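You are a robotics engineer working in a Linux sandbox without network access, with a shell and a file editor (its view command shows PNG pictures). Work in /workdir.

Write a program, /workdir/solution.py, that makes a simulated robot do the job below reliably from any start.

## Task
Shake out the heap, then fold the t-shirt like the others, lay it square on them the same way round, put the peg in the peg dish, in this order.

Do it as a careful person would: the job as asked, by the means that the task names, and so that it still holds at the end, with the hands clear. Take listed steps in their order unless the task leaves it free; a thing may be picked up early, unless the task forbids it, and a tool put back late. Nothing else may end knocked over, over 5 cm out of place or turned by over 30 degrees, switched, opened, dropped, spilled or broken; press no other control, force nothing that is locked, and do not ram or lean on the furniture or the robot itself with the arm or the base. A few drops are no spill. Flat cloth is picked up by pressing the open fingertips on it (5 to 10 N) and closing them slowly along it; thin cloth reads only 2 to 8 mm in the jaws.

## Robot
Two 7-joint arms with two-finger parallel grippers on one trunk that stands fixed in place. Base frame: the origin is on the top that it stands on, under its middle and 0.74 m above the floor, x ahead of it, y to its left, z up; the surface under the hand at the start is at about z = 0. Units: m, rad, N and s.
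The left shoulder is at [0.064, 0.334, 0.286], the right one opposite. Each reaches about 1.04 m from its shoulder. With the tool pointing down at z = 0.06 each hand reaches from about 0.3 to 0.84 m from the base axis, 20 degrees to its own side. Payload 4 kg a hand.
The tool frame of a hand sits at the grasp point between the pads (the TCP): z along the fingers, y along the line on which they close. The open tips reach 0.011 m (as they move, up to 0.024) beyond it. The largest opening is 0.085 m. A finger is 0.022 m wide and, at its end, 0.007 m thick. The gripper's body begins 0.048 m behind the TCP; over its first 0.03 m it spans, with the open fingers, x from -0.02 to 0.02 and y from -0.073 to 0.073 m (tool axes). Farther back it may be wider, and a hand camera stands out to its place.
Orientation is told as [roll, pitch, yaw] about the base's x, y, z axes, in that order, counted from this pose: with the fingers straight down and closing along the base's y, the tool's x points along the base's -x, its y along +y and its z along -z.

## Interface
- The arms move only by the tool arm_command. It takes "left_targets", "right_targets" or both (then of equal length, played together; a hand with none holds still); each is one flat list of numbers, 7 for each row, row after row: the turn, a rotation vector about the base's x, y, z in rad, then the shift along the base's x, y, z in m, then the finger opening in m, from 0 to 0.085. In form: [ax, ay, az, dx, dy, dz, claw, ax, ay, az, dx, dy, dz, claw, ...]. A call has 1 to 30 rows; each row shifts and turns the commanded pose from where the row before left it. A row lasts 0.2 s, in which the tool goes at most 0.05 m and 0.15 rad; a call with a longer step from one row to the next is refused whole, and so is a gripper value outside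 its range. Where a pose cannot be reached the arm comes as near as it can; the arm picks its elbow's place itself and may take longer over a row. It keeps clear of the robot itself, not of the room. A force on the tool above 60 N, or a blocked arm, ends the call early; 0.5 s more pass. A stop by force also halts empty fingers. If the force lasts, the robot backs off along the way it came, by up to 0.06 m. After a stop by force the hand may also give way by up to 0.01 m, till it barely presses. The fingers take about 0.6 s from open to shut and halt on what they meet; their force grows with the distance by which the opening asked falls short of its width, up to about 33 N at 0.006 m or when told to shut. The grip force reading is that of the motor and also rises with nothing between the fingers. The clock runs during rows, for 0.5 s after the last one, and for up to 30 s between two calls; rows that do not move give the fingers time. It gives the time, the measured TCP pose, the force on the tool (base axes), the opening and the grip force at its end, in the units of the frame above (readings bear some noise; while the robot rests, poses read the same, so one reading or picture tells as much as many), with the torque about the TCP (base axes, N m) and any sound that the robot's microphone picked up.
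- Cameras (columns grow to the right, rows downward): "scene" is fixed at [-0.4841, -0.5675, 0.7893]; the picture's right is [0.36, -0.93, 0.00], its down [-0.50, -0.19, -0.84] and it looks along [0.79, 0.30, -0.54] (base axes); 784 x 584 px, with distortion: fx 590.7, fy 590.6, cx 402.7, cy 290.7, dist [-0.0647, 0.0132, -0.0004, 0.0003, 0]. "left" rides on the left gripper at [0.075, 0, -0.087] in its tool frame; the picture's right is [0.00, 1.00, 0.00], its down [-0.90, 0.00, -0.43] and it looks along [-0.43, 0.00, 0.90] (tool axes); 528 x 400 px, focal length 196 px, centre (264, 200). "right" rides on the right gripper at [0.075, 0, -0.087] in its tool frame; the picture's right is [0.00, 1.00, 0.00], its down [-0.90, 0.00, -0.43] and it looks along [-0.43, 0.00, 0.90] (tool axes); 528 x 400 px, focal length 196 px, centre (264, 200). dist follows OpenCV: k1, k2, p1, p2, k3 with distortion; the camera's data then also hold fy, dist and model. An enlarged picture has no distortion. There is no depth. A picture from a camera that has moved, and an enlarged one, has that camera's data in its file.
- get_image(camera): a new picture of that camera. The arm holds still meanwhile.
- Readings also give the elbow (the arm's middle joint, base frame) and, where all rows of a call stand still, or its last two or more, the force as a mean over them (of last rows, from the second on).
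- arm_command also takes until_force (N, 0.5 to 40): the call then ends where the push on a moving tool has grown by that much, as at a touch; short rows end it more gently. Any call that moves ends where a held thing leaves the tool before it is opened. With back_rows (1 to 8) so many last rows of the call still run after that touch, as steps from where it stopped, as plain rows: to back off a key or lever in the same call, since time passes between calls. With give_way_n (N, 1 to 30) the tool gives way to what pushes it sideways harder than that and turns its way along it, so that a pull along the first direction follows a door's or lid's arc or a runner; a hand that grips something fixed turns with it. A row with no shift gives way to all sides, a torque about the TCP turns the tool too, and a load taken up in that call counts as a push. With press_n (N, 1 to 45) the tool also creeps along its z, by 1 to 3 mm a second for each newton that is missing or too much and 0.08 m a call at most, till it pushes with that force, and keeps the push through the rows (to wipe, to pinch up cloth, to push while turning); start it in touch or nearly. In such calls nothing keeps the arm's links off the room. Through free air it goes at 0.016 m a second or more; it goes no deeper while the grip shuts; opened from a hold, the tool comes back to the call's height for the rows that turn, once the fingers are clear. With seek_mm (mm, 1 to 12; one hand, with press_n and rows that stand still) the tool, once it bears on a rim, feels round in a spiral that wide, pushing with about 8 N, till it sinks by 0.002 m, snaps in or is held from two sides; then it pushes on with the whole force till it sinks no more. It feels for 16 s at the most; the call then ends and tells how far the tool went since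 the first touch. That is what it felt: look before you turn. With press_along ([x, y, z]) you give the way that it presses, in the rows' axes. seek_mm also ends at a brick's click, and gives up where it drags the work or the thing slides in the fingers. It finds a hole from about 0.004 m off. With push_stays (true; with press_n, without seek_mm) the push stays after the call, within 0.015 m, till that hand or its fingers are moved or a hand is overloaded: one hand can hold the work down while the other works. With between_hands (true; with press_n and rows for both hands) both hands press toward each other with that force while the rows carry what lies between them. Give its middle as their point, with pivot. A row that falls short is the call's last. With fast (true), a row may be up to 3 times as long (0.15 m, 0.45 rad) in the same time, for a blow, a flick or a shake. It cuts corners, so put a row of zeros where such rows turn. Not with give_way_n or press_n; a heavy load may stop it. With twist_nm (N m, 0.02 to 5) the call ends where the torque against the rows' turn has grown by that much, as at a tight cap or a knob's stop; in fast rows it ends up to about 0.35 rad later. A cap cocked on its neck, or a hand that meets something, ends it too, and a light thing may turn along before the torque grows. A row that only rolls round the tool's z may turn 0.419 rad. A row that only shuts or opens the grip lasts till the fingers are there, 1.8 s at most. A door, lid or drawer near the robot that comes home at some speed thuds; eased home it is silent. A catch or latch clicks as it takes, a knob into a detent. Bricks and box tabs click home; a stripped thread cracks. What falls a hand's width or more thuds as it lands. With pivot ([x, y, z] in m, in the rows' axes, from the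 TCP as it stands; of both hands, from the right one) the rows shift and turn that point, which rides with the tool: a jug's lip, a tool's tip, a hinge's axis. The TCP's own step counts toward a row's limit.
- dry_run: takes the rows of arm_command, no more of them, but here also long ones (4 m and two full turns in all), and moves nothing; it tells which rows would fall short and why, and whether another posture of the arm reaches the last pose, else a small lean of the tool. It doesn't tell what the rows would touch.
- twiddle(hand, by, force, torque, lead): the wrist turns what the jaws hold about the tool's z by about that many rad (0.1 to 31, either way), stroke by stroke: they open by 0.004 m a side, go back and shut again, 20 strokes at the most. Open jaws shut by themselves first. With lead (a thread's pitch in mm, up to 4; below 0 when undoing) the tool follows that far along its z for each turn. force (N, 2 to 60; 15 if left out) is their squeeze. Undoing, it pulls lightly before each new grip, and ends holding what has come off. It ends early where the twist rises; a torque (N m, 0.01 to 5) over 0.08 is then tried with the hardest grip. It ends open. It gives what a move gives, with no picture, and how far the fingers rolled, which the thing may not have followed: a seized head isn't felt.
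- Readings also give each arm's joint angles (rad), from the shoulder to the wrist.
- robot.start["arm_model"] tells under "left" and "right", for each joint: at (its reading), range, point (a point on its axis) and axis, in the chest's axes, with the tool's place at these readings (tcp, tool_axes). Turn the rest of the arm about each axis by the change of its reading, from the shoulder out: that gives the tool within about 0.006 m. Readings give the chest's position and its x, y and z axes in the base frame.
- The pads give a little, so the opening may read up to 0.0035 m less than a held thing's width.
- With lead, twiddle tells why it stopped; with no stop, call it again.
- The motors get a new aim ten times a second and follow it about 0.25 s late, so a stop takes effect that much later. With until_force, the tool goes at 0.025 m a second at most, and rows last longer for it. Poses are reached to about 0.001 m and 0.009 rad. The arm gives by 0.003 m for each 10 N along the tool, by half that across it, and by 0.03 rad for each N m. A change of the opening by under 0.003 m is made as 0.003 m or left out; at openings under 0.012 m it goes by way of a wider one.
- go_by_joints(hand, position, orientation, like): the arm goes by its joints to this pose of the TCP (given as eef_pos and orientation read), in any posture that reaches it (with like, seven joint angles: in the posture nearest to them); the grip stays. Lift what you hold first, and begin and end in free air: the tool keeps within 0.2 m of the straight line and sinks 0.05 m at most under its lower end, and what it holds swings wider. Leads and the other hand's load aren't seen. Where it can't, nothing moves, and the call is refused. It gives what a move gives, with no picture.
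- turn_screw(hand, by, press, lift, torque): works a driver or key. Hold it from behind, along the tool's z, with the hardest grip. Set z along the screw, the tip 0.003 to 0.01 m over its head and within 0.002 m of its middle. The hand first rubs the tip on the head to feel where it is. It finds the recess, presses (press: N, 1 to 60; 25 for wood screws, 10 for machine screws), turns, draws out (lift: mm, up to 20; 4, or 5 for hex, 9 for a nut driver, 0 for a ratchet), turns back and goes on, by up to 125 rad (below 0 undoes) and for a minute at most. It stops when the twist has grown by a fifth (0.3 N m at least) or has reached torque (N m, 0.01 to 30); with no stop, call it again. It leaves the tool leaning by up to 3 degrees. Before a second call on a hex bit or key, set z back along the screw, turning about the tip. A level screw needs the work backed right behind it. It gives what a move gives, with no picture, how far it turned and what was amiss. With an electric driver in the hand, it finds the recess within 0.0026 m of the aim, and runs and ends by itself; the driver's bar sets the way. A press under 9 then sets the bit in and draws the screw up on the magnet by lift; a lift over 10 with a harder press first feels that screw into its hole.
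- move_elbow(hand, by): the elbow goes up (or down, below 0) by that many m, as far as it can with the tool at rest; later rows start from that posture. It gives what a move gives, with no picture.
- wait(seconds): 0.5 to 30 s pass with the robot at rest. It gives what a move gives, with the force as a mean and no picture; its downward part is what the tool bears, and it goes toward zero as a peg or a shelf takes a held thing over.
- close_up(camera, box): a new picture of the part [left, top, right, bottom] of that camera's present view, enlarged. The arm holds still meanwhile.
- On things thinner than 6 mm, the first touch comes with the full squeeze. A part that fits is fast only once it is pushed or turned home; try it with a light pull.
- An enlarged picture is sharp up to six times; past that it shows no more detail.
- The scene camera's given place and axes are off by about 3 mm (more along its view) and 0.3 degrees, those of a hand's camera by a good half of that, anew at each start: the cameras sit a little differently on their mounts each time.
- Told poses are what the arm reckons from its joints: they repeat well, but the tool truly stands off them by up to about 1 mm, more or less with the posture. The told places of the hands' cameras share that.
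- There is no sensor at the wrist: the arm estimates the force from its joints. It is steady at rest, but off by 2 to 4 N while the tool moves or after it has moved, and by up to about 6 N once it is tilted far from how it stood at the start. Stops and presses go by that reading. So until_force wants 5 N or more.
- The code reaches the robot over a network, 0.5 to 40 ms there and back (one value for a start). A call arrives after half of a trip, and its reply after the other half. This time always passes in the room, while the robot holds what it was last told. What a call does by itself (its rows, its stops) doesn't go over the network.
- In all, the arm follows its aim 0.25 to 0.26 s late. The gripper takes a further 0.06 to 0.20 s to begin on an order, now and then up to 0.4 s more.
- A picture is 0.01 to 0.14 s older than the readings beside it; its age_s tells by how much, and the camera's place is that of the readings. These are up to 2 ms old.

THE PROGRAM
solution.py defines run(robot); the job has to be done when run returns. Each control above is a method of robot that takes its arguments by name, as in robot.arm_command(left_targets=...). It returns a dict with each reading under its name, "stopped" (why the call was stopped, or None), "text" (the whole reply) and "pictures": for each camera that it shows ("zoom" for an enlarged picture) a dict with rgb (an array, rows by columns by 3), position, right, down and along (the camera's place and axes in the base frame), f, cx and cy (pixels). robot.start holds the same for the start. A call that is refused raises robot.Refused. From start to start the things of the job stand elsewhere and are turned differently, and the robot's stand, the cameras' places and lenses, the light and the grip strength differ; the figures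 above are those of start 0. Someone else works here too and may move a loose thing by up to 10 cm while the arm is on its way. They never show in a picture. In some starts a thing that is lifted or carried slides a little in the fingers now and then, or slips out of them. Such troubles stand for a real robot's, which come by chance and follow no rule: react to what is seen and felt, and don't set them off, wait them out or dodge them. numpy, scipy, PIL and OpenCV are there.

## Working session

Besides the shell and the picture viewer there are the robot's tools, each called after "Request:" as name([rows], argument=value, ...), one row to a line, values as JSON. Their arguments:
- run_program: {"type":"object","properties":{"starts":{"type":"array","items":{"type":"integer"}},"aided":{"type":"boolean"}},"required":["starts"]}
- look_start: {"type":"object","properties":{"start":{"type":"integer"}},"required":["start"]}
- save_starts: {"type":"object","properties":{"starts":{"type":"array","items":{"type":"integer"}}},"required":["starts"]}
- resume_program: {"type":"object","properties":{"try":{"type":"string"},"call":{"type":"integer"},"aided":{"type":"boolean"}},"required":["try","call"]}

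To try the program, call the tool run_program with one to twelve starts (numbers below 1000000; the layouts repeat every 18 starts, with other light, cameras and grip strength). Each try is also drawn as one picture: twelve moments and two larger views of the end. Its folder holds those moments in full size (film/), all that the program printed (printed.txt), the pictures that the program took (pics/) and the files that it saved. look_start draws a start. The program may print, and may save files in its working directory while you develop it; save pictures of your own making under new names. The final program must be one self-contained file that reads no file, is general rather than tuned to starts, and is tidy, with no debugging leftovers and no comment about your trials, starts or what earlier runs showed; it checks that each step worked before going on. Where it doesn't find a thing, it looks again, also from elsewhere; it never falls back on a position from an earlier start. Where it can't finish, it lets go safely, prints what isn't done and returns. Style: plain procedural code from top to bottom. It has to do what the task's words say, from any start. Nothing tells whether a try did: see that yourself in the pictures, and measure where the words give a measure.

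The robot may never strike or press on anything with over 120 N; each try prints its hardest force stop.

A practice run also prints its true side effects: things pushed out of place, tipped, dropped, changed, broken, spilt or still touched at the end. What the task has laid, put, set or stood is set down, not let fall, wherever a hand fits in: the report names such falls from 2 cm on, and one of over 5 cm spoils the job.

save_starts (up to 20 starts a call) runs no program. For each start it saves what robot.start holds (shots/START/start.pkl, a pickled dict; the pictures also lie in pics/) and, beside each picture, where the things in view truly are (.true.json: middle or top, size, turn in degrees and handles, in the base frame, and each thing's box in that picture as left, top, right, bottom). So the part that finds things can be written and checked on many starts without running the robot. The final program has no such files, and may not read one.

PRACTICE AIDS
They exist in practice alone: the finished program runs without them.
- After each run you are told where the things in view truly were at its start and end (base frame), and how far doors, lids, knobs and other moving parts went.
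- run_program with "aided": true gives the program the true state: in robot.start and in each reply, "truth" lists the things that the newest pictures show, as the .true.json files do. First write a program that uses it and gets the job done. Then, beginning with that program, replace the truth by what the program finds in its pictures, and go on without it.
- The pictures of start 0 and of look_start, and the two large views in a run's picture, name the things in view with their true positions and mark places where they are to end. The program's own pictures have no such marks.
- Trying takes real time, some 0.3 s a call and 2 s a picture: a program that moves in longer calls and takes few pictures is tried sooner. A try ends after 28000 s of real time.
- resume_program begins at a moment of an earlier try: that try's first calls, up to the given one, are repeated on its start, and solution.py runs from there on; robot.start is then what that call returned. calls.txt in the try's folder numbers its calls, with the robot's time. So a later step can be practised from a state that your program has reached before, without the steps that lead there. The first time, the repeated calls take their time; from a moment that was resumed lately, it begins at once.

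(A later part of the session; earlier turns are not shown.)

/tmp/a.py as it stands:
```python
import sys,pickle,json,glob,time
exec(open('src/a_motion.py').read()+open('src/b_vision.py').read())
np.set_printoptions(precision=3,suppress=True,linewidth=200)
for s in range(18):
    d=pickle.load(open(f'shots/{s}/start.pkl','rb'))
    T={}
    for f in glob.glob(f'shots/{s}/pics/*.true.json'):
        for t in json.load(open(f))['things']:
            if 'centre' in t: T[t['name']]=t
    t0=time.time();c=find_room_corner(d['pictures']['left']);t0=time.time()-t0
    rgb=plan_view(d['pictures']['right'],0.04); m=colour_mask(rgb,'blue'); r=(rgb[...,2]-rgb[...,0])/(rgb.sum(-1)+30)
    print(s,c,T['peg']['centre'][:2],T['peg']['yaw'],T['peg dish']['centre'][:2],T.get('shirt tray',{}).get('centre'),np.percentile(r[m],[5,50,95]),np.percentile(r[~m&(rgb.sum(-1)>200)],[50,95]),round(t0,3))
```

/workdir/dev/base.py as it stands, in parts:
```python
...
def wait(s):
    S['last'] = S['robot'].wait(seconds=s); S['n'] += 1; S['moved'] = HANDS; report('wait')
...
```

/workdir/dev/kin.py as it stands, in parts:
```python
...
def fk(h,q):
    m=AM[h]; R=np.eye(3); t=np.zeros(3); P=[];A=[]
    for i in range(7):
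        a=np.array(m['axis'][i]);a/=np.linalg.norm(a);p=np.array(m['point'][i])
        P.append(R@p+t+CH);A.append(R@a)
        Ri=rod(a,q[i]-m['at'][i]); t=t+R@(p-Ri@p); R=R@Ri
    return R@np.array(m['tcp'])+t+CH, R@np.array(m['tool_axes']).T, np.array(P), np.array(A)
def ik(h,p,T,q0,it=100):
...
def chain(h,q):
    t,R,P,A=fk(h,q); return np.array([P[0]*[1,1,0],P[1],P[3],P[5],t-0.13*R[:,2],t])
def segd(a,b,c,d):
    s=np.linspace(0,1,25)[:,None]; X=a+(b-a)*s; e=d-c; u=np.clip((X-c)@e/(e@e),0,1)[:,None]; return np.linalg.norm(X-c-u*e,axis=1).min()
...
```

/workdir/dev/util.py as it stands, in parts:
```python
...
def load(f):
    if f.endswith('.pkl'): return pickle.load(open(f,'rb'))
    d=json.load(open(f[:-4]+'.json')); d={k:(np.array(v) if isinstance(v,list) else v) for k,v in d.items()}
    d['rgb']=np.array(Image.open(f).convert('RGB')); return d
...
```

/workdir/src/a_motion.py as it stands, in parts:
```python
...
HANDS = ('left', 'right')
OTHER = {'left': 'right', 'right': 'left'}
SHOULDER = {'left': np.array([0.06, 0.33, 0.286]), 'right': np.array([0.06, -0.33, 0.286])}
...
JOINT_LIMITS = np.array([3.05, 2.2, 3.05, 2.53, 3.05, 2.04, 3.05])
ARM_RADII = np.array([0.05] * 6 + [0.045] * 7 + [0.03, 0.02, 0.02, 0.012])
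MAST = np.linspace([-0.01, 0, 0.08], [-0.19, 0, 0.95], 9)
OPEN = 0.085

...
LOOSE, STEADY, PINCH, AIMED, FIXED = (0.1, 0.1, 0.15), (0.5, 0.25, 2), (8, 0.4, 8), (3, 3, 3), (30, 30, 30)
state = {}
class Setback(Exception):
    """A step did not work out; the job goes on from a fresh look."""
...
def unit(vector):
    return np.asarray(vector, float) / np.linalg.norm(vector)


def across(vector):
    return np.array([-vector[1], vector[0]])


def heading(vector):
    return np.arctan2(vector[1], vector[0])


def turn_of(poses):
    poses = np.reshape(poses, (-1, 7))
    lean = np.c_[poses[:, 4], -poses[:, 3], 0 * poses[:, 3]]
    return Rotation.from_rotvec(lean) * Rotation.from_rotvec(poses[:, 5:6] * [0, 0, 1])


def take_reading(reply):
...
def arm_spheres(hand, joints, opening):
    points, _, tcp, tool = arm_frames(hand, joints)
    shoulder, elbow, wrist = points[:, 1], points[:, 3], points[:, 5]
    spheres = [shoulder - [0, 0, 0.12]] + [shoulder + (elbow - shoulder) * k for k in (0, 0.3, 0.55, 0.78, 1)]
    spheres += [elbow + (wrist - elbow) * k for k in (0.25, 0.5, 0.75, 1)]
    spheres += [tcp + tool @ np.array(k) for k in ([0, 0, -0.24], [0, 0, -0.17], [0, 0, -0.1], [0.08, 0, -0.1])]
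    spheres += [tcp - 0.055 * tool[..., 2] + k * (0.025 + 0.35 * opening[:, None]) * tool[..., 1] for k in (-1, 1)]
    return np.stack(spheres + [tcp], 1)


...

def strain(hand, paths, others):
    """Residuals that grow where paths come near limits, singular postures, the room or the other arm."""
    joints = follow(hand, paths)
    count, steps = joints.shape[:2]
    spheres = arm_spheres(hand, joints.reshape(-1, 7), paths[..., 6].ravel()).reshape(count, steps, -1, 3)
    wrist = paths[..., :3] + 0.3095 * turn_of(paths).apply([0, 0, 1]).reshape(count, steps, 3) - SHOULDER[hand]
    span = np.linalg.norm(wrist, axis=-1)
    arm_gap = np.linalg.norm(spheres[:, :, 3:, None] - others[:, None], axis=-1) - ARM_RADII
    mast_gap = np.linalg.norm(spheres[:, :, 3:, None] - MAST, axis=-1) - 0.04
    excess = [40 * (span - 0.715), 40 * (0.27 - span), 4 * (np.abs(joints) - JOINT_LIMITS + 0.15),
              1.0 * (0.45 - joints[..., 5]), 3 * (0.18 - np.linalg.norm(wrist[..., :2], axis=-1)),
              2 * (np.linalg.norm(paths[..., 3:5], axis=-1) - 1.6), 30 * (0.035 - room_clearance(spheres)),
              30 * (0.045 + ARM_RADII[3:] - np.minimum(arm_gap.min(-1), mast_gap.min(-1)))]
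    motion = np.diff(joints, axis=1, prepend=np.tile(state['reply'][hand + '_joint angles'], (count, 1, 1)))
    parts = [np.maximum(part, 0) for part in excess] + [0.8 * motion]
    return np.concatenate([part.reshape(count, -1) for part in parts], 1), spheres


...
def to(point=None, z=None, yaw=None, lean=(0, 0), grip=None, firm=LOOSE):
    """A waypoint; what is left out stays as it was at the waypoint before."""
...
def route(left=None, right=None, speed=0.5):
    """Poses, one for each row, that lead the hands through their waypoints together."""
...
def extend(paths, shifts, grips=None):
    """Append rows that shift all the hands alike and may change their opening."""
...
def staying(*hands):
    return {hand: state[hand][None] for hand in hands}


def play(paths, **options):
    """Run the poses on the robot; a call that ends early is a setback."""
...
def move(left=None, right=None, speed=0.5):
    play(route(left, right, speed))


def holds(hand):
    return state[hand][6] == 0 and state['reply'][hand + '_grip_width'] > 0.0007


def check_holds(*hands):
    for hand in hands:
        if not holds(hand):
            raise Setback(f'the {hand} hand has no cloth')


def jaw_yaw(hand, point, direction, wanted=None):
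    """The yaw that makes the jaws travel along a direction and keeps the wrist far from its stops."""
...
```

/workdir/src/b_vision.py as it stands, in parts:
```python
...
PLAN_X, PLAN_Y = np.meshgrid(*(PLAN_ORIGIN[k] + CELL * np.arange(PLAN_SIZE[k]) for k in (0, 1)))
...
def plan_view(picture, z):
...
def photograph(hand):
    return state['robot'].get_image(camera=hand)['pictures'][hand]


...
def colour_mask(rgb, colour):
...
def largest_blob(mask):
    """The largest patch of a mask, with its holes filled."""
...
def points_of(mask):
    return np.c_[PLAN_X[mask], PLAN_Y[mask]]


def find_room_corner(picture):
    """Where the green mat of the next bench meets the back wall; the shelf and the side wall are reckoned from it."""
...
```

```bash
cd /workdir; sed -i "s/T\['peg dish'\]\['centre'\]\[:2\]/T.get('peg dish',{}).get('centre')/; s/T\['peg'\]\['centre'\]\[:2\],T\['peg'\]\['yaw'\]/T.get('peg',{}).get('centre'),T.get('peg',{}).get('yaw')/" /tmp/a.py; python /tmp/a.py; ls shots/3 shots/3/pics
```

```text
0 [0.736 0.427] [0.498, -0.551, 0.009] 123.0 [0.485, -0.714, 0.015] [0.169, -0.661, 0.013] [0.184 0.224 0.232] [0.009 0.014] 0.017
1 [0.74  0.535] [0.437, -0.465, 0.009] -126.0 [0.523, -0.579, 0.015] [0.171, -0.575, 0.013] [0.2   0.218 0.222] [-0.001  0.011] 0.014
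2 [0.74  0.485] [0.519, -0.539, 0.009] 91.0 [0.479, -0.676, 0.015] [0.179, -0.623, 0.013] [0.208 0.224 0.23 ] [0.005 0.016] 0.01
3 [0.738 0.427] [0.474, -0.558, 0.009] 62.0 None [0.19, -0.675, 0.013] [0.158 0.213 0.228] [0.001 0.007] 0.01
4 [0.742 0.427] [0.454, -0.552, 0.009] 110.0 [0.487, -0.705, 0.015] [0.174, -0.66, 0.013] [0.152 0.218 0.225] [0.002 0.012] 0.014
5 [0.742 0.477] [0.449, -0.557, 0.009] -61.0 [0.498, -0.689, 0.015] None [0.169 0.215 0.223] [0.004 0.013] 0.011
6 [0.742 0.537] [0.458, -0.476, 0.009] 65.0 [0.519, -0.608, 0.015] [0.173, -0.574, 0.013] [0.211 0.231 0.238] [0.004 0.014] 0.012
7 [0.742 0.433] [0.479, -0.597, 0.009] 57.0 [0.473, -0.729, 0.015] [0.169, -0.652, 0.013] [0.156 0.216 0.228] [0.004 0.011] 0.011
8 [0.738 0.531] [0.44, -0.496, 0.009] 38.0 [0.493, -0.633, 0.015] [0.178, -0.565, 0.013] [0.19  0.227 0.233] [0.007 0.015] 0.012
9 [0.644 0.431] [0.39, -0.601, 0.009] -71.0 [0.388, -0.71, 0.015] None [0.159 0.206 0.217] [-0.003  0.005] 0.012
10 [0.642 0.429] [0.393, -0.562, 0.009] 100.0 [0.378, -0.672, 0.015] None [0.152 0.219 0.226] [0.005 0.012] 0.014
11 [0.74  0.429] [0.467, -0.577, 0.009] 11.0 [0.522, -0.74, 0.015] [0.185, -0.65, 0.013] [0.175 0.22  0.227] [0.001 0.006] 0.011
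12 [0.644 0.431] [0.38, -0.563, 0.009] -100.0 [0.41, -0.684, 0.015] None [0.149 0.216 0.226] [0.003 0.012] 0.013
13 [0.74  0.481] [0.498, -0.503, 0.009] -140.0 [0.526, -0.667, 0.015] [0.179, -0.6, 0.013] [0.207 0.229 0.236] [0.007 0.016] 0.009
14 [0.688 0.423] [0.371, -0.553, 0.009] 177.0 [0.423, -0.708, 0.015] [0.122, -0.648, 0.013] [0.152 0.217 0.226] [-0.    0.01] 0.008
15 None [0.46, -0.55, 0.009] -90.0 [0.481, -0.673, 0.015] [0.168, -0.597, 0.013] [0.166 0.226 0.233] [0.006 0.014] 0.008
16 [0.638 0.429] [0.361, -0.555, 0.009] -79.0 [0.409, -0.684, 0.015] None [0.154 0.222 0.232] [0.005 0.014] 0.01
17 [0.64  0.425] [0.381, -0.56, 0.009] -111.0 [0.41, -0.71, 0.015] None [0.149 0.22  0.229] [0.003 0.012] 0.01
shots/3:
pics
start.pkl

shots/3/pics:
000_left.json
000_left.png
000_left.true.json
000_right.json
000_right.png
000_right.true.json
000_scene.json
000_scene.png
000_scene.true.json
```

```bash
cd /workdir; python - <<'E'
s=open('src/a_motion.py').read()
s=s.replace("MAST = np.linspace([-0.01, 0, 0.08], [-0.19, 0, 0.95], 9)\n","""POSTS = np.concatenate([np.linspace([0, 0, 0.03], [-0.19, 0, 0.95], 10)]
                       + [np.linspace(top * [1, 1, 0.1], top, 4) for top in SHOULDER.values()])
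""")
s=s.replace("ARM_RADII = np.array([0.05] * 6 +","ARM_RADII = np.array([0.05] * 4 +")
s=s.replace("spheres = [shoulder - [0, 0, 0.12]] + [shoulder + (elbow - shoulder) * k for k in (0, 0.3, 0.55, 0.78, 1)]","spheres = [shoulder + (elbow - shoulder) * k for k in (0.3, 0.55, 0.78, 1)]")
s=s.replace("""    arm_gap = np.linalg.norm(spheres[:, :, 3:, None] - others[:, None], axis=-1) - ARM_RADII
    mast_gap = np.linalg.norm(spheres[:, :, 3:, None] - MAST, axis=-1) - 0.04
""","""    arm_gap = nearest(spheres, others) - ARM_RADII
    post_gap = (nearest(spheres, POSTS[None]) - ARM_RADII)[..., 2:]
""")
s=s.replace("""              30 * (0.045 + ARM_RADII[3:] - np.minimum(arm_gap.min(-1), mast_gap.min(-1)))]""","""              30 * (0.09 - arm_gap), 30 * (0.08 - post_gap)]""")
s=s.replace("def strain(","""def nearest(spheres, others):
    squares = np.square(others).sum(-1)[:, None] - 2 * spheres @ others.transpose(0, 2, 1)
    return np.sqrt(squares.min(-1) + np.square(spheres).sum(-1) + 1e-9)


def strain(""")
open('src/a_motion.py','w').write(s)
E
cat > src/c_unfold.py <<'E'
# ---------------------------------------------------------------- handling cloth

def shelf_edge():
    return state['corner'][1] - 0.255


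def work_middle():
    """The y of the middle of the free table between the shelf and the tray."""
    return state['corner'][1] - 0.58


def parked(hand):
    if hand == 'left':
        return to([0.19, min(shelf_edge() - 0.11, 0.12), 0.38], yaw=2.0, grip=OPEN, firm=STEADY)
    return to([0.3, -0.6, 0.4], yaw=2.4, grip=OPEN, firm=STEADY)


def beside_shelf(point):
    """Where a hand can come down or go up on its way to or from a point of the table."""
    return [point[0], min(point[1], shelf_edge() - 0.1)]


def shirt_mask(picture, z=0.005):
    wall, edge = state['corner']
    pile = (PLAN_Y < edge - 0.92) & (PLAN_X < wall - 0.33)
    return largest_blob(colour_mask(plan_view(picture, z), 'blue') & ~pile & (PLAN_Y < edge) & (PLAN_X > wall - 0.8))


def rising(hand):
    x, y, z = state[hand][:3]
    return to(beside_shelf([x, y]), z=max(z, 0.16), lean=None)


def overview():
    """Look down on the free table with the right hand's camera."""
    view = to([0.33, work_middle(), 0.5], yaw=np.pi, lean=(0.14, 0), grip=OPEN, firm=AIMED)
    move(left=[rising('left'), parked('left')], right=[rising('right'), view], speed=0.7)
    return photograph('right')


def tip_reach(opening):
    """How far the fingertips stand beyond the TCP."""
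    return 0.0571 * np.sqrt(1 - ((opening / 2 - 0.005) / 0.0571) ** 2) - 0.0328


def pinch(spots, opening=0.06, floor=0.0):
    """Press the open fingertips on flat cloth and close them slowly along it. spots: hand -> (point, yaw)."""
    points = {hand: [to(beside_shelf(point), z=floor + 0.15, yaw=yaw, grip=opening, firm=STEADY),
                     to(point, z=floor + 0.06, firm=PINCH), to(z=floor + 0.035, firm=PINCH)]
              for hand, (point, yaw) in spots.items()}
    paths = extend(route(speed=[0.7, 0.4, 0.15], **points), np.zeros((3, 3)))
    for path in paths.values():
        lean = np.linalg.norm(path[-1, 3:5])
        path[-3:, 2] = floor + tip_reach(opening) * np.cos(lean) + 0.011 * np.sin(lean) + np.array([0.004, 0, 0])
    play(paths)
    grips = np.r_[np.arange(opening - 0.012, 0.011, -0.012), 0, 0, 0]
    rises = np.diff(tip_reach(np.r_[opening, opening, grips[:-1]])) + 0.0001
    play(extend(staying(*spots), np.outer(rises, [0, 0, 1]), grips))
    check_holds(*spots)


def let_go(*hands):
    paths = extend(staying(*hands), np.outer([0.001, 0.001, 0.001], [0, 0, 1]), 0.05)
    for hand, path in paths.items():
        back = turn_of(path[-1]).apply([0, 0, 0.025])[0]
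        paths[hand] = extend({hand: path}, [back, back])[hand]
    play(paths)


def shaken(paths, times=2):
    return extend(paths, np.outer([0, -0.09] + [0.09, -0.09] * times + [0.05, 0.04, 0], [0, 0, 1]))


def take_heap():
    """Take the crumpled shirt by its top with the right hand."""
    for height in (0.095, 0.05, 0):
        cloth = points_of(shirt_mask(overview(), 0.05))
        if len(cloth) < 1000:
            raise Setback('the shirt is not in sight')
        point = cloth[np.argmin(np.linalg.norm(cloth - cloth.mean(0), axis=1))]
        yaw = jaw_yaw('right', point, across(point - SHOULDER['right'][:2]))
        if height == 0:
            return pinch({'right': (point, yaw)})
        paths = route(right=[to(point, z=0.2, yaw=yaw, firm=STEADY), to(z=height, firm=PINCH)], speed=[0.7, 0.3])
        play(extend(paths, np.outer([0, 0.001, 0.001, 0.001, 0.001], [0, 0, 1]), [OPEN, 0, 0, 0, 0]))
        if holds('right'):
            return


def take_lowest_tip(hand, longest):
    """Shake the shirt from one hand, trail its lowest end on the table and pinch that with the other hand.

    Returns the length of the cloth between the two grips."""
    free, side, middle = OTHER[hand], 1 if hand == 'left' else -1, work_middle()
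    start = np.array([0.47, middle - 0.13 * side])
    end = np.array([0.27, middle + 0.22]) if hand == 'left' else np.array([0.32, middle - 0.27])
    way = unit(end - start)
    yaw = heading(start - SHOULDER[hand][:2]) + np.pi
    halfway = (np.array(beside_shelf(state[hand])) + start) / 2
    waypoints = {hand: [rising(hand), to(halfway, z=0.45, yaw=yaw), to(start, z=longest + 0.1)],
                 free: [rising(free), parked(free), parked(free)]}
    paths = route(speed=0.55, **waypoints)
    shake = shaken({hand: paths[hand]})[hand]
    play({hand: shake, free: extend(paths, np.zeros((len(shake) - len(paths[free]), 3)))[free]})
    check_holds(hand)
    low = longest - np.linalg.norm(end - start)
    view = start + 0.05 * way + 0.1 * unit(SHOULDER[free][:2] - start)
    outward = unit(view - SHOULDER[free][:2])
    view = to(view, z=0.36, yaw=heading(outward) + np.pi, lean=0.3 * outward, firm=STEADY)
    waypoints = {hand: [to(z=longest), to((start + end) / 2, z=(longest + low) / 2), to(end, z=low)],
                 free: [parked(free), parked(free), view]}
    move(speed=[0.25, 0.35, 0.35], **waypoints)
    while True:
        cloth = points_of(shirt_mask(photograph(free)))
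        behind = (end - cloth) @ way
        if len(cloth) > 200 and behind.max() > 0.13:
            break
        if state[hand][2] < 0.1:
            raise Setback('no end of the shirt trails on the table')
        end = end + 0.06 * way
        move(speed=0.3, **{hand: [to(end, z=max(state[hand][2] - 0.17, 0.06))]})
    farthest = cloth[np.argmax(behind)]
    tip = cloth[np.linalg.norm(cloth - farthest, axis=1) < 0.045].mean(0)
    length = state[hand][2] + np.linalg.norm(tip - end)
    pinch({free: (tip, jaw_yaw(free, tip, across(way)))})
    return length


def lay_out(span, depth):
    """Stretch the shirt between the hands, shake it and draw it out over the table, away from the robot."""
    far = min(state['corner'][0] - 0.07, 0.62)
    high = shelf_edge() - 0.08
    low = max(work_middle() - 0.31 + span, work_middle() + span / 2)
    near = 0.19
    stations = [(0.3, high - 0.03, 0.4, 0.75 * span), (near, high, depth + 0.12, span)]
    waypoints = {'left': [rising('left')], 'right': [rising('right')]}
    for x, y, z, width in stations:
        waypoints['left'].append(to([x, y, z], yaw=np.pi / 2))
        waypoints['right'].append(to([x, y - width, z], yaw=np.pi / 2))
    play(shaken(route(speed=0.45, **waypoints), 1))
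    check_holds(*HANDS)
    stations = [(near, high, depth, LOOSE), (near + (far - near) * 0.5, high, depth * 0.45, LOOSE),
                (far - 0.06, low, 0.05, STEADY), (far, low, 0.03, STEADY)]
    move(left=[to([x, y, z], yaw=np.pi / 2, firm=firm) for x, y, z, firm in stations],
         right=[to([x, y - span, z], yaw=np.pi / 2, firm=firm) for x, y, z, firm in stations], speed=0.3)
    check_holds(*HANDS)
    let_go(*HANDS)


def shake_out():
    """From any heap to the shirt lying open, drawn out by two far ends."""
    take_heap()
    hand, longest = 'right', 0.58
    for attempt in range(4):
        length = take_lowest_tip(hand, longest)
        if attempt and length > 0.66:
            break
        let_go(hand)
        hand, longest = OTHER[hand], 0.78
    lay_out(min(length - 0.04, 0.69), 0.4)


def begin(robot):
    state.update(robot=robot, corner=np.array([0.63, 0.42]))
    for hand in HANDS:
        state[hand] = np.array([0, 0, 0, 0, 0, 1.0, OPEN])
    take_reading(robot.start)
    corner = find_room_corner(robot.start['pictures']['left'])
    move(left=[to([0.36, 0.0, 0.36], yaw=np.pi / 2, firm=AIMED)], right=[to([0.36, -0.5, 0.36], yaw=2.2, firm=STEADY)], speed=0.7)
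    if corner is None:
        corner = find_room_corner(photograph('left'))
    if corner is not None:
        state['corner'] = corner


E
cat > dev/hook.py <<'E'
# ---- development harness
import time, pickle, os, re, sys, traceback
np.set_printoptions(precision=3, suppress=True, linewidth=220)
DEV = dict(n=0, t0=time.time(), cpu=time.process_time())
START = int(re.findall(r'start(\d+)', os.getcwd())[0]) if re.findall(r'start(\d+)', os.getcwd()) else -1
def log(*a):
    with open('log.txt', 'a') as f: f.write(' '.join(str(x) for x in a) + '\n')
def where():
    return '>'.join(f.name for f in traceback.extract_stack() if f.name in globals() and f.name not in ('where', 'run', 'main', 'play', 'move'))
class Spy:
    def __init__(self, robot): self.robot = robot; self.start = robot.start; self.Refused = robot.Refused
    def __getattr__(self, name):
        def call(**kw):
            cpu = time.process_time() - DEV['cpu']
            r = getattr(self.robot, name)(**kw); DEV['n'] += 1; n = DEV['n']
            head = f"#{n} [{time.time()-DEV['t0']:.0f}s t={r.get('t', 0):.1f} cpu={cpu:.2f}] {name} {where()}"
            T = next((t for t in r.get('truth') or [] if isinstance(t, dict) and 'lies_open' in t), None)
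            if name in ('get_image', 'close_up'):
                log(head, *(['\n     T', {k: v for k, v in T.items() if k not in ('box', 'name', 'corners')}] if T else []))
                p = r['pictures']['zoom' if name == 'close_up' else kw['camera']]
                pickle.dump(dict(p, truth=T, corner=state['corner'], poses={h: state[h].copy() for h in HANDS}), open(f"p{n:03d}_{where().split('>')[-2]}_{kw['camera']}{'z' if name == 'close_up' else ''}.pkl", 'wb'))
            elif 'left_eef_pos' in r:
                hs = [h for h in HANDS if h + '_targets' in kw or kw.get('hand') == h]
                rows = len(kw.get(hs[0] + '_targets', [])) // 7 if hs else 0
                log(head, f"rows={rows} stop={r['stopped']}", *[f"\n     {h[0]} {np.array(r[h+'_eef_pos'])} o={state[h][3:6].round(2)} F={r[h+'_wrist_force']} w={r[h+'_grip_width']} f={r[h+'_finger_force']} q={np.round(r[h+'_joint angles'], 2)}" for h in hs])
                for k, v in r.items():
                    if k not in ('stopped', 'text', 't', 'truth', 'pictures') and not k.startswith(('left_', 'right_', 'chest')) and 'allow a turn' not in k: log('     !!', k, v)
            pickle.dump({k: v for k, v in state.items() if k not in ('robot', 'reply')}, open(f's{n:03d}.st', 'wb'))
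            DEV['cpu'] = time.process_time()
            return r
        return call
def restore(robot, folder, n):
    state.update(pickle.load(open(f'/workdir/runs/{folder}/s{n:03d}.st', 'rb')), robot=robot); DEV['n'] = n
    r = robot.start if 'left_joint angles' in robot.start else robot.wait(seconds=0.5)
    take_reading(r)
print = log
def run(robot):
    try: main(Spy(robot))
    except Exception: log('EXC', traceback.format_exc())
E
cat > dev/mock.py <<'E'
import sys; sys.path.insert(0,'/workdir/dev')
import kin, numpy as np, pickle, time
from scipy.spatial.transform import Rotation as Rot
class Mock:
    Refused=RuntimeError
    def __init__(s,n,G):
        s.start=pickle.load(open(f'/workdir/shots/{n}/start.pkl','rb')); s.G=G; s.t=0
        s.q={h:np.array(s.start[h+'_joint angles']) for h in ('left','right')}; s.g={h:0.085 for h in s.q}; s.worst=9
    def reply(s):
        r=dict(t=s.t,stopped=None,text='')
        for h in s.q:
            t,R,_,_=kin.fk(h,s.q[h]); r[h+'_eef_pos']=t; r[h+'_orientation']=Rot.from_matrix(R@kin.R0).as_euler('xyz'); r[h+'_joint angles']=s.q[h].copy()
            r[h+'_grip_width']=max(s.g[h],0.003); r[h+'_wrist_force']=[0,0,0]; r[h+'_finger_force']=0
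        return r
    def arm_command(s,left_targets=None,right_targets=None,fast=False,**kw):
        rows={h:np.reshape(v,(-1,7)) for h,v in (('left',left_targets),('right',right_targets)) if v}
        P={h:list(kin.fk(h,s.q[h])[:2]) for h in rows}; info={h:dict(err=0,room=9,j6=9,lim=9) for h in rows}; arm=9; t0=s.t
        for h in rows:
            assert len(rows[h])<=30
            assert np.linalg.norm(rows[h][:,:3],axis=1).max()<=(0.45 if fast else 0.15) and np.linalg.norm(rows[h][:,3:6],axis=1).max()<=(0.15 if fast else 0.05),rows[h]
        for i in range(len(next(iter(rows.values())))):
            dt=0.2
            for h in rows:
                r=rows[h][i]; q0=s.q[h]; s.g[h]=r[6]
                for k in range(3):
                    P[h]=[P[h][0]+r[3:6]/3,Rot.from_rotvec(r[:3]/3).as_matrix()@P[h][1]]; s.q[h],e=kin.ik(h,*P[h],s.q[h],20)
                    I=info[h]; I['err']=max(I['err'],e); I['j6']=min(I['j6'],s.q[h][5]); I['lim']=min(I['lim'],(s.G['JOINT_LIMITS']-abs(s.q[h])).min())
                    I['room']=min(I['room'],s.G['room_clearance'](s.G['arm_spheres'](h,s.q[h][None],np.array([r[6]])))[0,:-1].min())
                dt=max(dt,abs(s.q[h]-q0).max()/1.2)
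            a,b=kin.chain('left',s.q['left']),kin.chain('right',s.q['right'])
            arm=min(arm,min(kin.segd(a[i],a[i+1],b[j],b[j+1]) for i in range(5) for j in range(5)))
            s.t+=dt
        s.t+=0.5
        r=s.reply()
        bad=arm<0.125 or any(I['err']>0.003 or I['room']<0.012 or I['j6']<0.1 for I in info.values())
        r[('BAD ' if bad else 'ok ')+f'dt={s.t-t0:.1f} arm={arm:.3f}']={h:{k:round(float(v),3) for k,v in I.items()} for h,I in info.items()}
        return r
    def get_image(s,camera): return dict(s.reply(),pictures={camera:{}})
    def close_up(s,camera,box): return dict(s.reply(),pictures={'zoom':{}})
E
cat > dev/m1.py <<'E'
import sys,os; sys.path.insert(0,'/workdir/dev'); from mock import *
os.makedirs('/tmp/mock',exist_ok=True); os.chdir('/tmp/mock'); os.system('rm -f *')
exec(''.join(open('/workdir/'+f).read() for f in ('src/a_motion.py','src/b_vision.py','src/c_unfold.py','dev/hook.py')))
n=int(sys.argv[1]); heap={12:(0.081,-0.165),6:(0.181,-0.065),0:(0.169,-0.135)}[n]
def shirt_mask(p,z=0):
    w=where()
    if 'take_heap' in w: c=heap
    elif state['left'][6]==0: c=(0.45,work_middle()-0.12)
    else: c=(0.41,work_middle()-0.02)
    return np.hypot(PLAN_X-c[0],PLAN_Y-c[1])<0.045
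def main(robot):
    begin(robot); shake_out(); overview()
run(Mock(n,globals()))
E
python dev/m1.py 12; sed 's/F=.*q=/q=/' /tmp/mock/log.txt
```

```text
#1 [0s t=2.1 cpu=0.09] arm_command begin rows=8 stop=None 
     l [ 0.36  -0.001  0.36 ] o=[-0.01  0.    1.56] q=[ 1.12  0.34  0.44  1.3  -0.15  1.54  0.89] 
     r [ 0.359 -0.5    0.36 ] o=[ 0.16 -0.54  2.17] q=[ 0.27 -0.13  0.28  1.96  0.62  1.2  -1.15]
     !! ok dt=2.1 arm=0.346 {'left': {'err': 0.0, 'room': 0.082, 'j6': 1.542, 'lim': 0.354}, 'right': {'err': 0.0, 'room': 0.181, 'j6': 1.202, 'lim': 0.545}}
#2 [0s t=3.6 cpu=0.05] arm_command shake_out>take_heap>overview rows=5 stop=None 
     l [0.19  0.066 0.38 ] o=[-0.26  0.13  1.99] q=[ 1.34  0.13  0.44  1.54 -0.18  1.75  0.25] 
     r [ 0.33  -0.149  0.5  ] o=[0.15 0.   3.14] q=[ 0.64 -0.02 -0.04  1.27  0.09  1.77 -0.65]
     !! ok dt=1.5 arm=0.179 {'left': {'err': 0.0, 'room': 0.082, 'j6': 1.53, 'lim': 0.29}, 'right': {'err': 0.0, 'room': 0.19, 'j6': 1.232, 'lim': 0.267}}
#3 [0s t=3.6 cpu=0.00] get_image shake_out>take_heap>overview>photograph
#4 [0s t=6.6 cpu=0.06] arm_command shake_out>take_heap rows=12 stop=None 
     r [ 0.08  -0.164  0.099] o=[-0.05 -0.34  4.59] q=[ 1.24  0.37 -0.25  2.37  0.11  0.75 -0.13]
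     !! ok dt=3.0 arm=0.160 {'right': {'err': 0.0, 'room': 0.155, 'j6': 0.73, 'lim': 0.119}}
#5 [0s t=11.1 cpu=0.16] arm_command shake_out>take_lowest_tip rows=18 stop=None 
     l [0.19  0.066 0.38 ] o=[-0.  -0.4  2. ] q=[ 1.24 -0.31  0.27  1.95 -0.16  1.17  0.21] 
     r [ 0.47  -0.019  0.68 ] o=[0.95 0.56 3.79] q=[ 0.93 -0.12  0.12  1.31  0.32  0.89 -0.2 ]
     !! ok dt=4.5 arm=0.171 {'left': {'err': 0.0, 'room': 0.053, 'j6': 1.033, 'lim': 0.34}, 'right': {'err': 0.0, 'room': 0.162, 'j6': 0.623, 'lim': 0.163}}
#6 [1s t=14.0 cpu=0.17] arm_command shake_out>take_lowest_tip rows=12 stop=None 
     l [ 0.376 -0.001  0.36 ] o=[ 0.24 -0.23  2.33] q=[ 1.11  0.11  0.34  1.63 -0.03  1.08  0.04] 
     r [ 0.32  -0.419  0.153] o=[0.31 0.34 3.65] q=[ 1.21 -0.69  1.64  2.4   0.43  0.59  0.65]
     !! ok dt=2.9 arm=0.289 {'left': {'err': 0.0, 'room': 0.066, 'j6': 1.079, 'lim': 0.594}, 'right': {'err': 0.0, 'room': 0.159, 'j6': 0.593, 'lim': 0.122}}
#7 [1s t=14.0 cpu=0.00] get_image shake_out>take_lowest_tip>photograph
#8 [1s t=16.5 cpu=0.06] arm_command shake_out>take_lowest_tip>pinch rows=10 stop=None 
     l [ 0.419 -0.149  0.019] o=[0.01 0.03 1.21] q=[0.96 0.99 0.03 1.22 0.   0.95 0.99]
     !! ok dt=2.5 arm=0.283 {'left': {'err': 0.0, 'room': 0.062, 'j6': 0.951, 'lim': 0.903}}
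#9 [1s t=18.6 cpu=0.00] arm_command shake_out>take_lowest_tip>pinch rows=8 stop=None 
     l [ 0.419 -0.149  0.025] o=[0.01 0.03 1.21] q=[0.96 0.98 0.04 1.22 0.   0.96 0.99]
     !! ok dt=2.1 arm=0.283 {'left': {'err': 0.0, 'room': 0.062, 'j6': 0.951, 'lim': 1.078}}
#10 [1s t=20.3 cpu=0.00] arm_command shake_out>let_go rows=6 stop=None 
     r [ 0.305 -0.436  0.201] o=[0.31 0.34 3.65] q=[ 1.01 -0.7   1.42  2.31  0.34  0.82  0.71]
     !! ok dt=1.7 arm=0.283 {'right': {'err': 0.0, 'room': 0.198, 'j6': 0.593, 'lim': 0.126}}
#11 [1s t=25.9 cpu=0.37] arm_command shake_out>take_lowest_tip rows=19 stop=None 
     l [ 0.47  -0.279  0.88 ] o=[ 0.83 -1.41  1.73] q=[ 0.98  0.43  0.14  0.48 -0.31  0.61  0.57] 
     r [ 0.3 -0.6  0.4] o=[ 0.11 -0.08  2.4 ] q=[ 0.65 -0.1   1.43  1.58  0.08  1.44  0.04]
     !! ok dt=5.6 arm=0.309 {'left': {'err': 0.0, 'room': 0.063, 'j6': 0.215, 'lim': 0.944}, 'right': {'err': 0.0, 'room': 0.236, 'j6': 0.837, 'lim': 0.238}}
#12 [1s t=29.0 cpu=0.12] arm_command shake_out>take_lowest_tip rows=13 stop=None 
     l [0.27  0.071 0.377] o=[-0.11 -0.03  1.77] q=[ 0.95  0.08  0.17  1.56 -0.11  1.56  0.59] 
     r [ 0.345 -0.248  0.36 ] o=[0.08 0.14 3.42] q=[ 0.89 -0.17  0.62  1.83 -0.02  1.34  0.01]
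     !! ok dt=3.1 arm=0.328 {'left': {'err': 0.0, 'room': 0.071, 'j6': 0.631, 'lim': 0.476}, 'right': {'err': 0.0, 'room': 0.186, 'j6': 1.336, 'lim': 0.594}}
#13 [1s t=29.0 cpu=0.00] get_image shake_out>take_lowest_tip>photograph
#14 [1s t=31.7 cpu=0.04] arm_command shake_out>take_lowest_tip>pinch rows=11 stop=None 
     r [ 0.461 -0.288  0.019] o=[-0.01  0.01  2.09] q=[ 0.53  0.77  0.64  2.02 -0.8   0.64 -0.39]
     !! ok dt=2.7 arm=0.264 {'right': {'err': 0.0, 'room': 0.089, 'j6': 0.637, 'lim': 0.514}}
#15 [1s t=33.8 cpu=0.00] arm_command shake_out>take_lowest_tip>pinch rows=8 stop=None 
     r [ 0.461 -0.288  0.025] o=[-0.01  0.01  2.09] q=[ 0.53  0.76  0.65  2.01 -0.78  0.65 -0.41]
     !! ok dt=2.1 arm=0.265 {'right': {'err': 0.0, 'room': 0.089, 'j6': 0.637, 'lim': 0.514}}
#16 [2s t=37.8 cpu=0.10] arm_command shake_out>lay_out rows=16 stop=None 
     l [0.19  0.096 0.52 ] o=[-0.01 -0.28  1.56] q=[ 1.   -0.22  0.11  1.4  -0.16  1.75  0.65] 
     r [ 0.19  -0.594  0.52 ] o=[-0.66 -0.45  1.47] q=[ 0.75  0.15  1.41  1.43  0.64  1.9  -0.85]
     !! ok dt=3.9 arm=0.262 {'left': {'err': 0.0, 'room': 0.071, 'j6': 1.478, 'lim': 0.286}, 'right': {'err': 0.0, 'room': 0.089, 'j6': 0.722, 'lim': 0.137}}
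#17 [2s t=41.3 cpu=0.38] arm_command shake_out>lay_out rows=15 stop=None 
     l [0.574 0.231 0.03 ] o=[0.38 0.52 1.57] q=[0.85 0.93 0.48 1.77 0.55 0.53 0.53] 
     r [ 0.574 -0.459  0.03 ] o=[0.08 0.43 1.57] q=[ 2.15 -1.15  2.21  1.47  0.49  0.95 -1.46]
     !! ok dt=3.5 arm=0.442 {'left': {'err': 0.0, 'room': 0.036, 'j6': 0.526, 'lim': 0.213}, 'right': {'err': 0.0, 'room': 0.04, 'j6': 0.945, 'lim': 0.143}}
#18 [2s t=43.0 cpu=0.00] arm_command shake_out>lay_out>let_go rows=6 stop=None 
     l [0.556 0.207 0.073] o=[0.38 0.52 1.57] q=[0.91 0.83 0.46 1.77 0.53 0.64 0.55] 
     r [ 0.57  -0.48   0.078] o=[0.08 0.43 1.57] q=[ 2.1  -1.09  2.16  1.43  0.45  1.06 -1.43]
     !! ok dt=1.7 arm=0.517 {'left': {'err': 0.0, 'room': 0.027, 'j6': 0.526, 'lim': 0.758}, 'right': {'err': 0.0, 'room': 0.022, 'j6': 0.945, 'lim': 0.839}}
#19 [2s t=44.9 cpu=0.07] arm_command overview rows=6 stop=None 
     l [0.19  0.066 0.38 ] o=[-0.06 -0.08  1.99] q=[ 1.2  -0.08  0.17  1.71 -0.08  1.48  0.13] 
     r [ 0.33  -0.149  0.5  ] o=[0.13 0.02 3.14] q=[ 1.92 -0.12  1.1   1.29  0.2   1.79 -0.76]
     !! ok dt=1.9 arm=0.260 {'left': {'err': 0.0, 'room': 0.043, 'j6': 0.667, 'lim': 0.565}, 'right': {'err': 0.0, 'room': 0.025, 'j6': 0.868, 'lim': 0.247}}
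#20 [2s t=44.9 cpu=0.00] get_image overview>photograph
```

```bash
cd /workdir; python - <<'E'
s=open('src/a_motion.py').read()
s=s.replace("+ [0.8 * motion]","+ [0.8 * motion, 0.9 * (joints[:, -1, 2] - ELBOW_TURN[hand])]")
s=s.replace("ARM_RADII = np","ELBOW_TURN = {'left': 0.5, 'right': 0.0}\nARM_RADII = np")
open('src/a_motion.py','w').write(s)
E
for n in 12 6; do python dev/m1.py $n; sed 's/F=.*q=/q=/' /tmp/mock/log.txt | grep -v '!! ok' | grep -v get_image | grep -v '^#' | cut -c1-200; done
```

```text
     l [ 0.36  -0.001  0.36 ] o=[-0.01  0.    1.56] q=[ 1.12  0.34  0.44  1.3  -0.15  1.54  0.89] 
     r [ 0.359 -0.5    0.36 ] o=[ 0.25 -0.73  2.18] q=[ 0.34 -0.15  0.17  2.11  0.86  1.19 -1.47]
     l [0.19  0.066 0.38 ] o=[-0.27  0.15  1.99] q=[ 1.34  0.15  0.44  1.52 -0.18  1.78  0.25] 
     r [ 0.33  -0.149  0.5  ] o=[0.15 0.   3.14] q=[ 0.65 -0.03 -0.02  1.28  0.1   1.77 -0.66]
     r [ 0.08  -0.164  0.099] o=[-0.05 -0.33  4.6 ] q=[ 1.29  0.37 -0.18  2.38  0.07  0.74 -0.08]
     l [0.19  0.066 0.38 ] o=[-0.11 -0.46  2.  ] q=[ 1.29 -0.3   0.43  1.96 -0.27  1.19  0.35] 
     r [ 0.47  -0.019  0.68 ] o=[1.01 0.47 3.85] q=[ 0.96 -0.1   0.06  1.31  0.52  0.94 -0.27]
     l [ 0.376 -0.001  0.36 ] o=[ 0.25 -0.41  2.33] q=[ 1.17  0.02  0.47  1.78 -0.19  0.89  0.19] 
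     r [ 0.32  -0.419  0.153] o=[-0.16 -1.05  4.01] q=[ 0.66  0.7   0.18  2.19  0.74  1.15 -0.25]
     l [ 0.419 -0.149  0.021] o=[-0.13 -0.35  1.21] q=[ 0.92  0.93  0.3   1.49 -0.87  0.8   1.82]
     !! BAD dt=3.0 arm=0.099 {'left': {'err': 0.0, 'room': 0.017, 'j6': 0.797, 'lim': 0.726}}
     l [ 0.419 -0.149  0.027] o=[-0.13 -0.35  1.21] q=[ 0.93  0.92  0.31  1.49 -0.86  0.81  1.81]
     r [ 0.327 -0.376  0.18 ] o=[-0.16 -1.05  4.01] q=[ 0.72  0.65  0.14  2.09  0.65  1.31 -0.19]
     !! BAD dt=1.7 arm=0.104 {'right': {'err': 0.0, 'room': 0.144, 'j6': 1.151, 'lim': 0.338}}
     l [ 0.47  -0.279  0.88 ] o=[ 0.7  -1.5   1.69] q=[ 1.02  0.45  0.45  0.49 -0.87  0.68  0.81] 
     r [ 0.3 -0.6  0.4] o=[ 0.28 -0.71  2.4 ] q=[-0.   -0.34  0.26  2.09  0.82  1.02 -0.79]
     l [0.27  0.071 0.377] o=[-0.24  0.01  1.57] q=[ 1.2   0.18  0.56  1.49 -0.23  1.7   0.93] 
     r [ 0.346 -0.248  0.36 ] o=[ 0.34 -0.04  3.42] q=[ 0.53 -0.26  0.05  1.96  0.22  1.16 -0.27]
     r [ 0.461 -0.288  0.019] o=[-0.04  0.06  2.09] q=[ 0.15  0.7   0.14  1.98 -0.31  0.52 -0.82]
     r [ 0.461 -0.288  0.025] o=[-0.04  0.06  2.09] q=[ 0.15  0.68  0.14  1.98 -0.31  0.54 -0.82]
     l [0.19  0.096 0.52 ] o=[-0.25 -0.28  1.4 ] q=[ 1.25 -0.14  0.51  1.36 -0.33  1.88  0.89] 
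     r [ 0.19  -0.594  0.52 ] o=[-0.07 -0.65  1.75] q=[-0.22 -0.34  0.14  1.64  0.68  1.63 -0.92]
     l [0.574 0.231 0.03 ] o=[0.19 0.56 1.57] q=[0.86 1.   0.59 1.57 0.14 0.77 0.99] 
     r [ 0.574 -0.459  0.03 ] o=[ 0.17 -0.04  1.57] q=[-0.25  0.76 -0.    1.75 -0.02  0.45 -1.3 ]
     l [0.565 0.205 0.075] o=[0.19 0.56 1.57] q=[0.91 0.93 0.6  1.54 0.14 0.89 0.99] 
     r [ 0.565 -0.457  0.082] o=[ 0.17 -0.04  1.57] q=[-0.25  0.65  0.    1.75 -0.01  0.56 -1.31]
     l [0.19  0.066 0.38 ] o=[-0.2  -0.13  1.99] q=[ 1.45 -0.07  0.55  1.72 -0.2   1.51  0.27] 
     r [ 0.33  -0.149  0.5  ] o=[0.15 0.02 3.13] q=[ 0.4  -0.03 -0.25  1.27  0.07  1.76 -0.64]
     l [ 0.36 -0.    0.36] o=[-0.01  0.    1.56] q=[ 1.08  0.33  0.38  1.3  -0.13  1.54  0.87] 
     r [ 0.36  -0.501  0.36 ] o=[ 0.15 -0.57  2.18] q=[ 0.28 -0.12  0.26  1.97  0.66  1.21 -1.19]
     l [0.19 0.12 0.38] o=[-0.24  0.08  1.99] q=[ 1.23 -0.02  0.38  1.67 -0.12  1.7   0.29] 
     r [ 0.33  -0.043  0.5  ] o=[0.14 0.01 3.14] q=[ 0.76  0.16 -0.17  1.07  0.14  1.81 -0.89]
     r [ 0.18  -0.066  0.099] o=[-0.03  0.    4.29] q=[ 1.17  0.34  0.07  2.29 -0.1   0.52  0.13]
     l [0.19 0.12 0.38] o=[-0.13 -0.35  2.  ] q=[ 1.22 -0.34  0.43  1.93 -0.2   1.35  0.38] 
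     r [0.47  0.087 0.68 ] o=[0.95 0.89 4.03] q=[ 0.97 -0.06  0.13  1.45  0.21  0.45 -0.07]
     l [0.366 0.091 0.36 ] o=[ 0.14 -0.18  2.48] q=[ 1.06  0.02  0.47  1.7  -0.08  1.22  0.09] 
     r [ 0.32  -0.313  0.153] o=[ 0.18 -0.63  4.13] q=[ 0.86  0.36  0.13  2.32  0.7   0.92 -0.31]
     l [ 0.419 -0.043  0.019] o=[-0.03 -0.08  1.21] q=[ 0.87  0.83  0.19  1.64 -0.36  0.68  1.47]
     l [ 0.419 -0.043  0.025] o=[-0.03 -0.08  1.21] q=[ 0.88  0.82  0.2   1.64 -0.36  0.69  1.46]
     r [ 0.312 -0.284  0.195] o=[ 0.18 -0.63  4.13] q=[ 0.91  0.27  0.08  2.22  0.59  1.11 -0.24]
     l [ 0.47  -0.173  0.88 ] o=[ 0.95 -1.3   1.72] q=[ 1.11  0.18  0.4   0.84 -0.43  0.56  0.77] 
     r [ 0.3 -0.6  0.4] o=[ 0.28 -0.78  2.4 ] q=[ 0.12 -0.35  0.29  2.14  0.94  1.06 -0.93]
     l [0.27  0.177 0.377] o=[-0.07 -0.17  1.79] q=[ 1.02 -0.19  0.48  1.8  -0.09  1.48  0.82] 
     r [ 0.352 -0.165  0.36 ] o=[0.36 0.04 3.65] q=[ 0.75 -0.17  0.05  1.91  0.23  1.11 -0.27]
     r [ 0.461 -0.182  0.02 ] o=[-0.05  0.1   2.09] q=[ 0.38  0.73  0.15  1.91 -0.39  0.58 -0.98]
     r [ 0.461 -0.182  0.026] o=[-0.05  0.1   2.09] q=[ 0.38  0.71  0.16  1.9  -0.38  0.59 -0.99]
     l [0.19  0.202 0.52 ] o=[-0.15 -0.43  1.59] q=[ 1.03 -0.4   0.5   1.52 -0.27  1.86  0.91] 
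     r [ 0.19  -0.488  0.52 ] o=[ 0.01 -0.35  1.76] q=[-0.06 -0.38  0.14  1.51  0.42  1.89 -1.03]
     l [0.62  0.337 0.03 ] o=[0.08 0.51 1.57] q=[0.55 1.   0.52 1.47 0.11 0.79 1.25] 
     r [ 0.62  -0.353  0.03 ] o=[0.01 0.05 1.57] q=[-0.05  0.88  0.04  1.43 -0.1   0.82 -1.43]
     l [0.616 0.313 0.077] o=[0.08 0.51 1.57] q=[0.6  0.92 0.53 1.44 0.12 0.9  1.25] 
     r [ 0.619 -0.355  0.083] o=[0.01 0.05 1.57] q=[-0.05  0.8   0.04  1.4  -0.1   0.93 -1.43]
     l [0.19 0.12 0.38] o=[-0.32  0.03  1.99] q=[ 1.2  -0.01  0.44  1.68 -0.2   1.71  0.39] 
     r [ 0.33  -0.043  0.5  ] o=[0.14 0.   3.13] q=[ 0.69  0.18 -0.28  1.06  0.17  1.82 -0.92]
```

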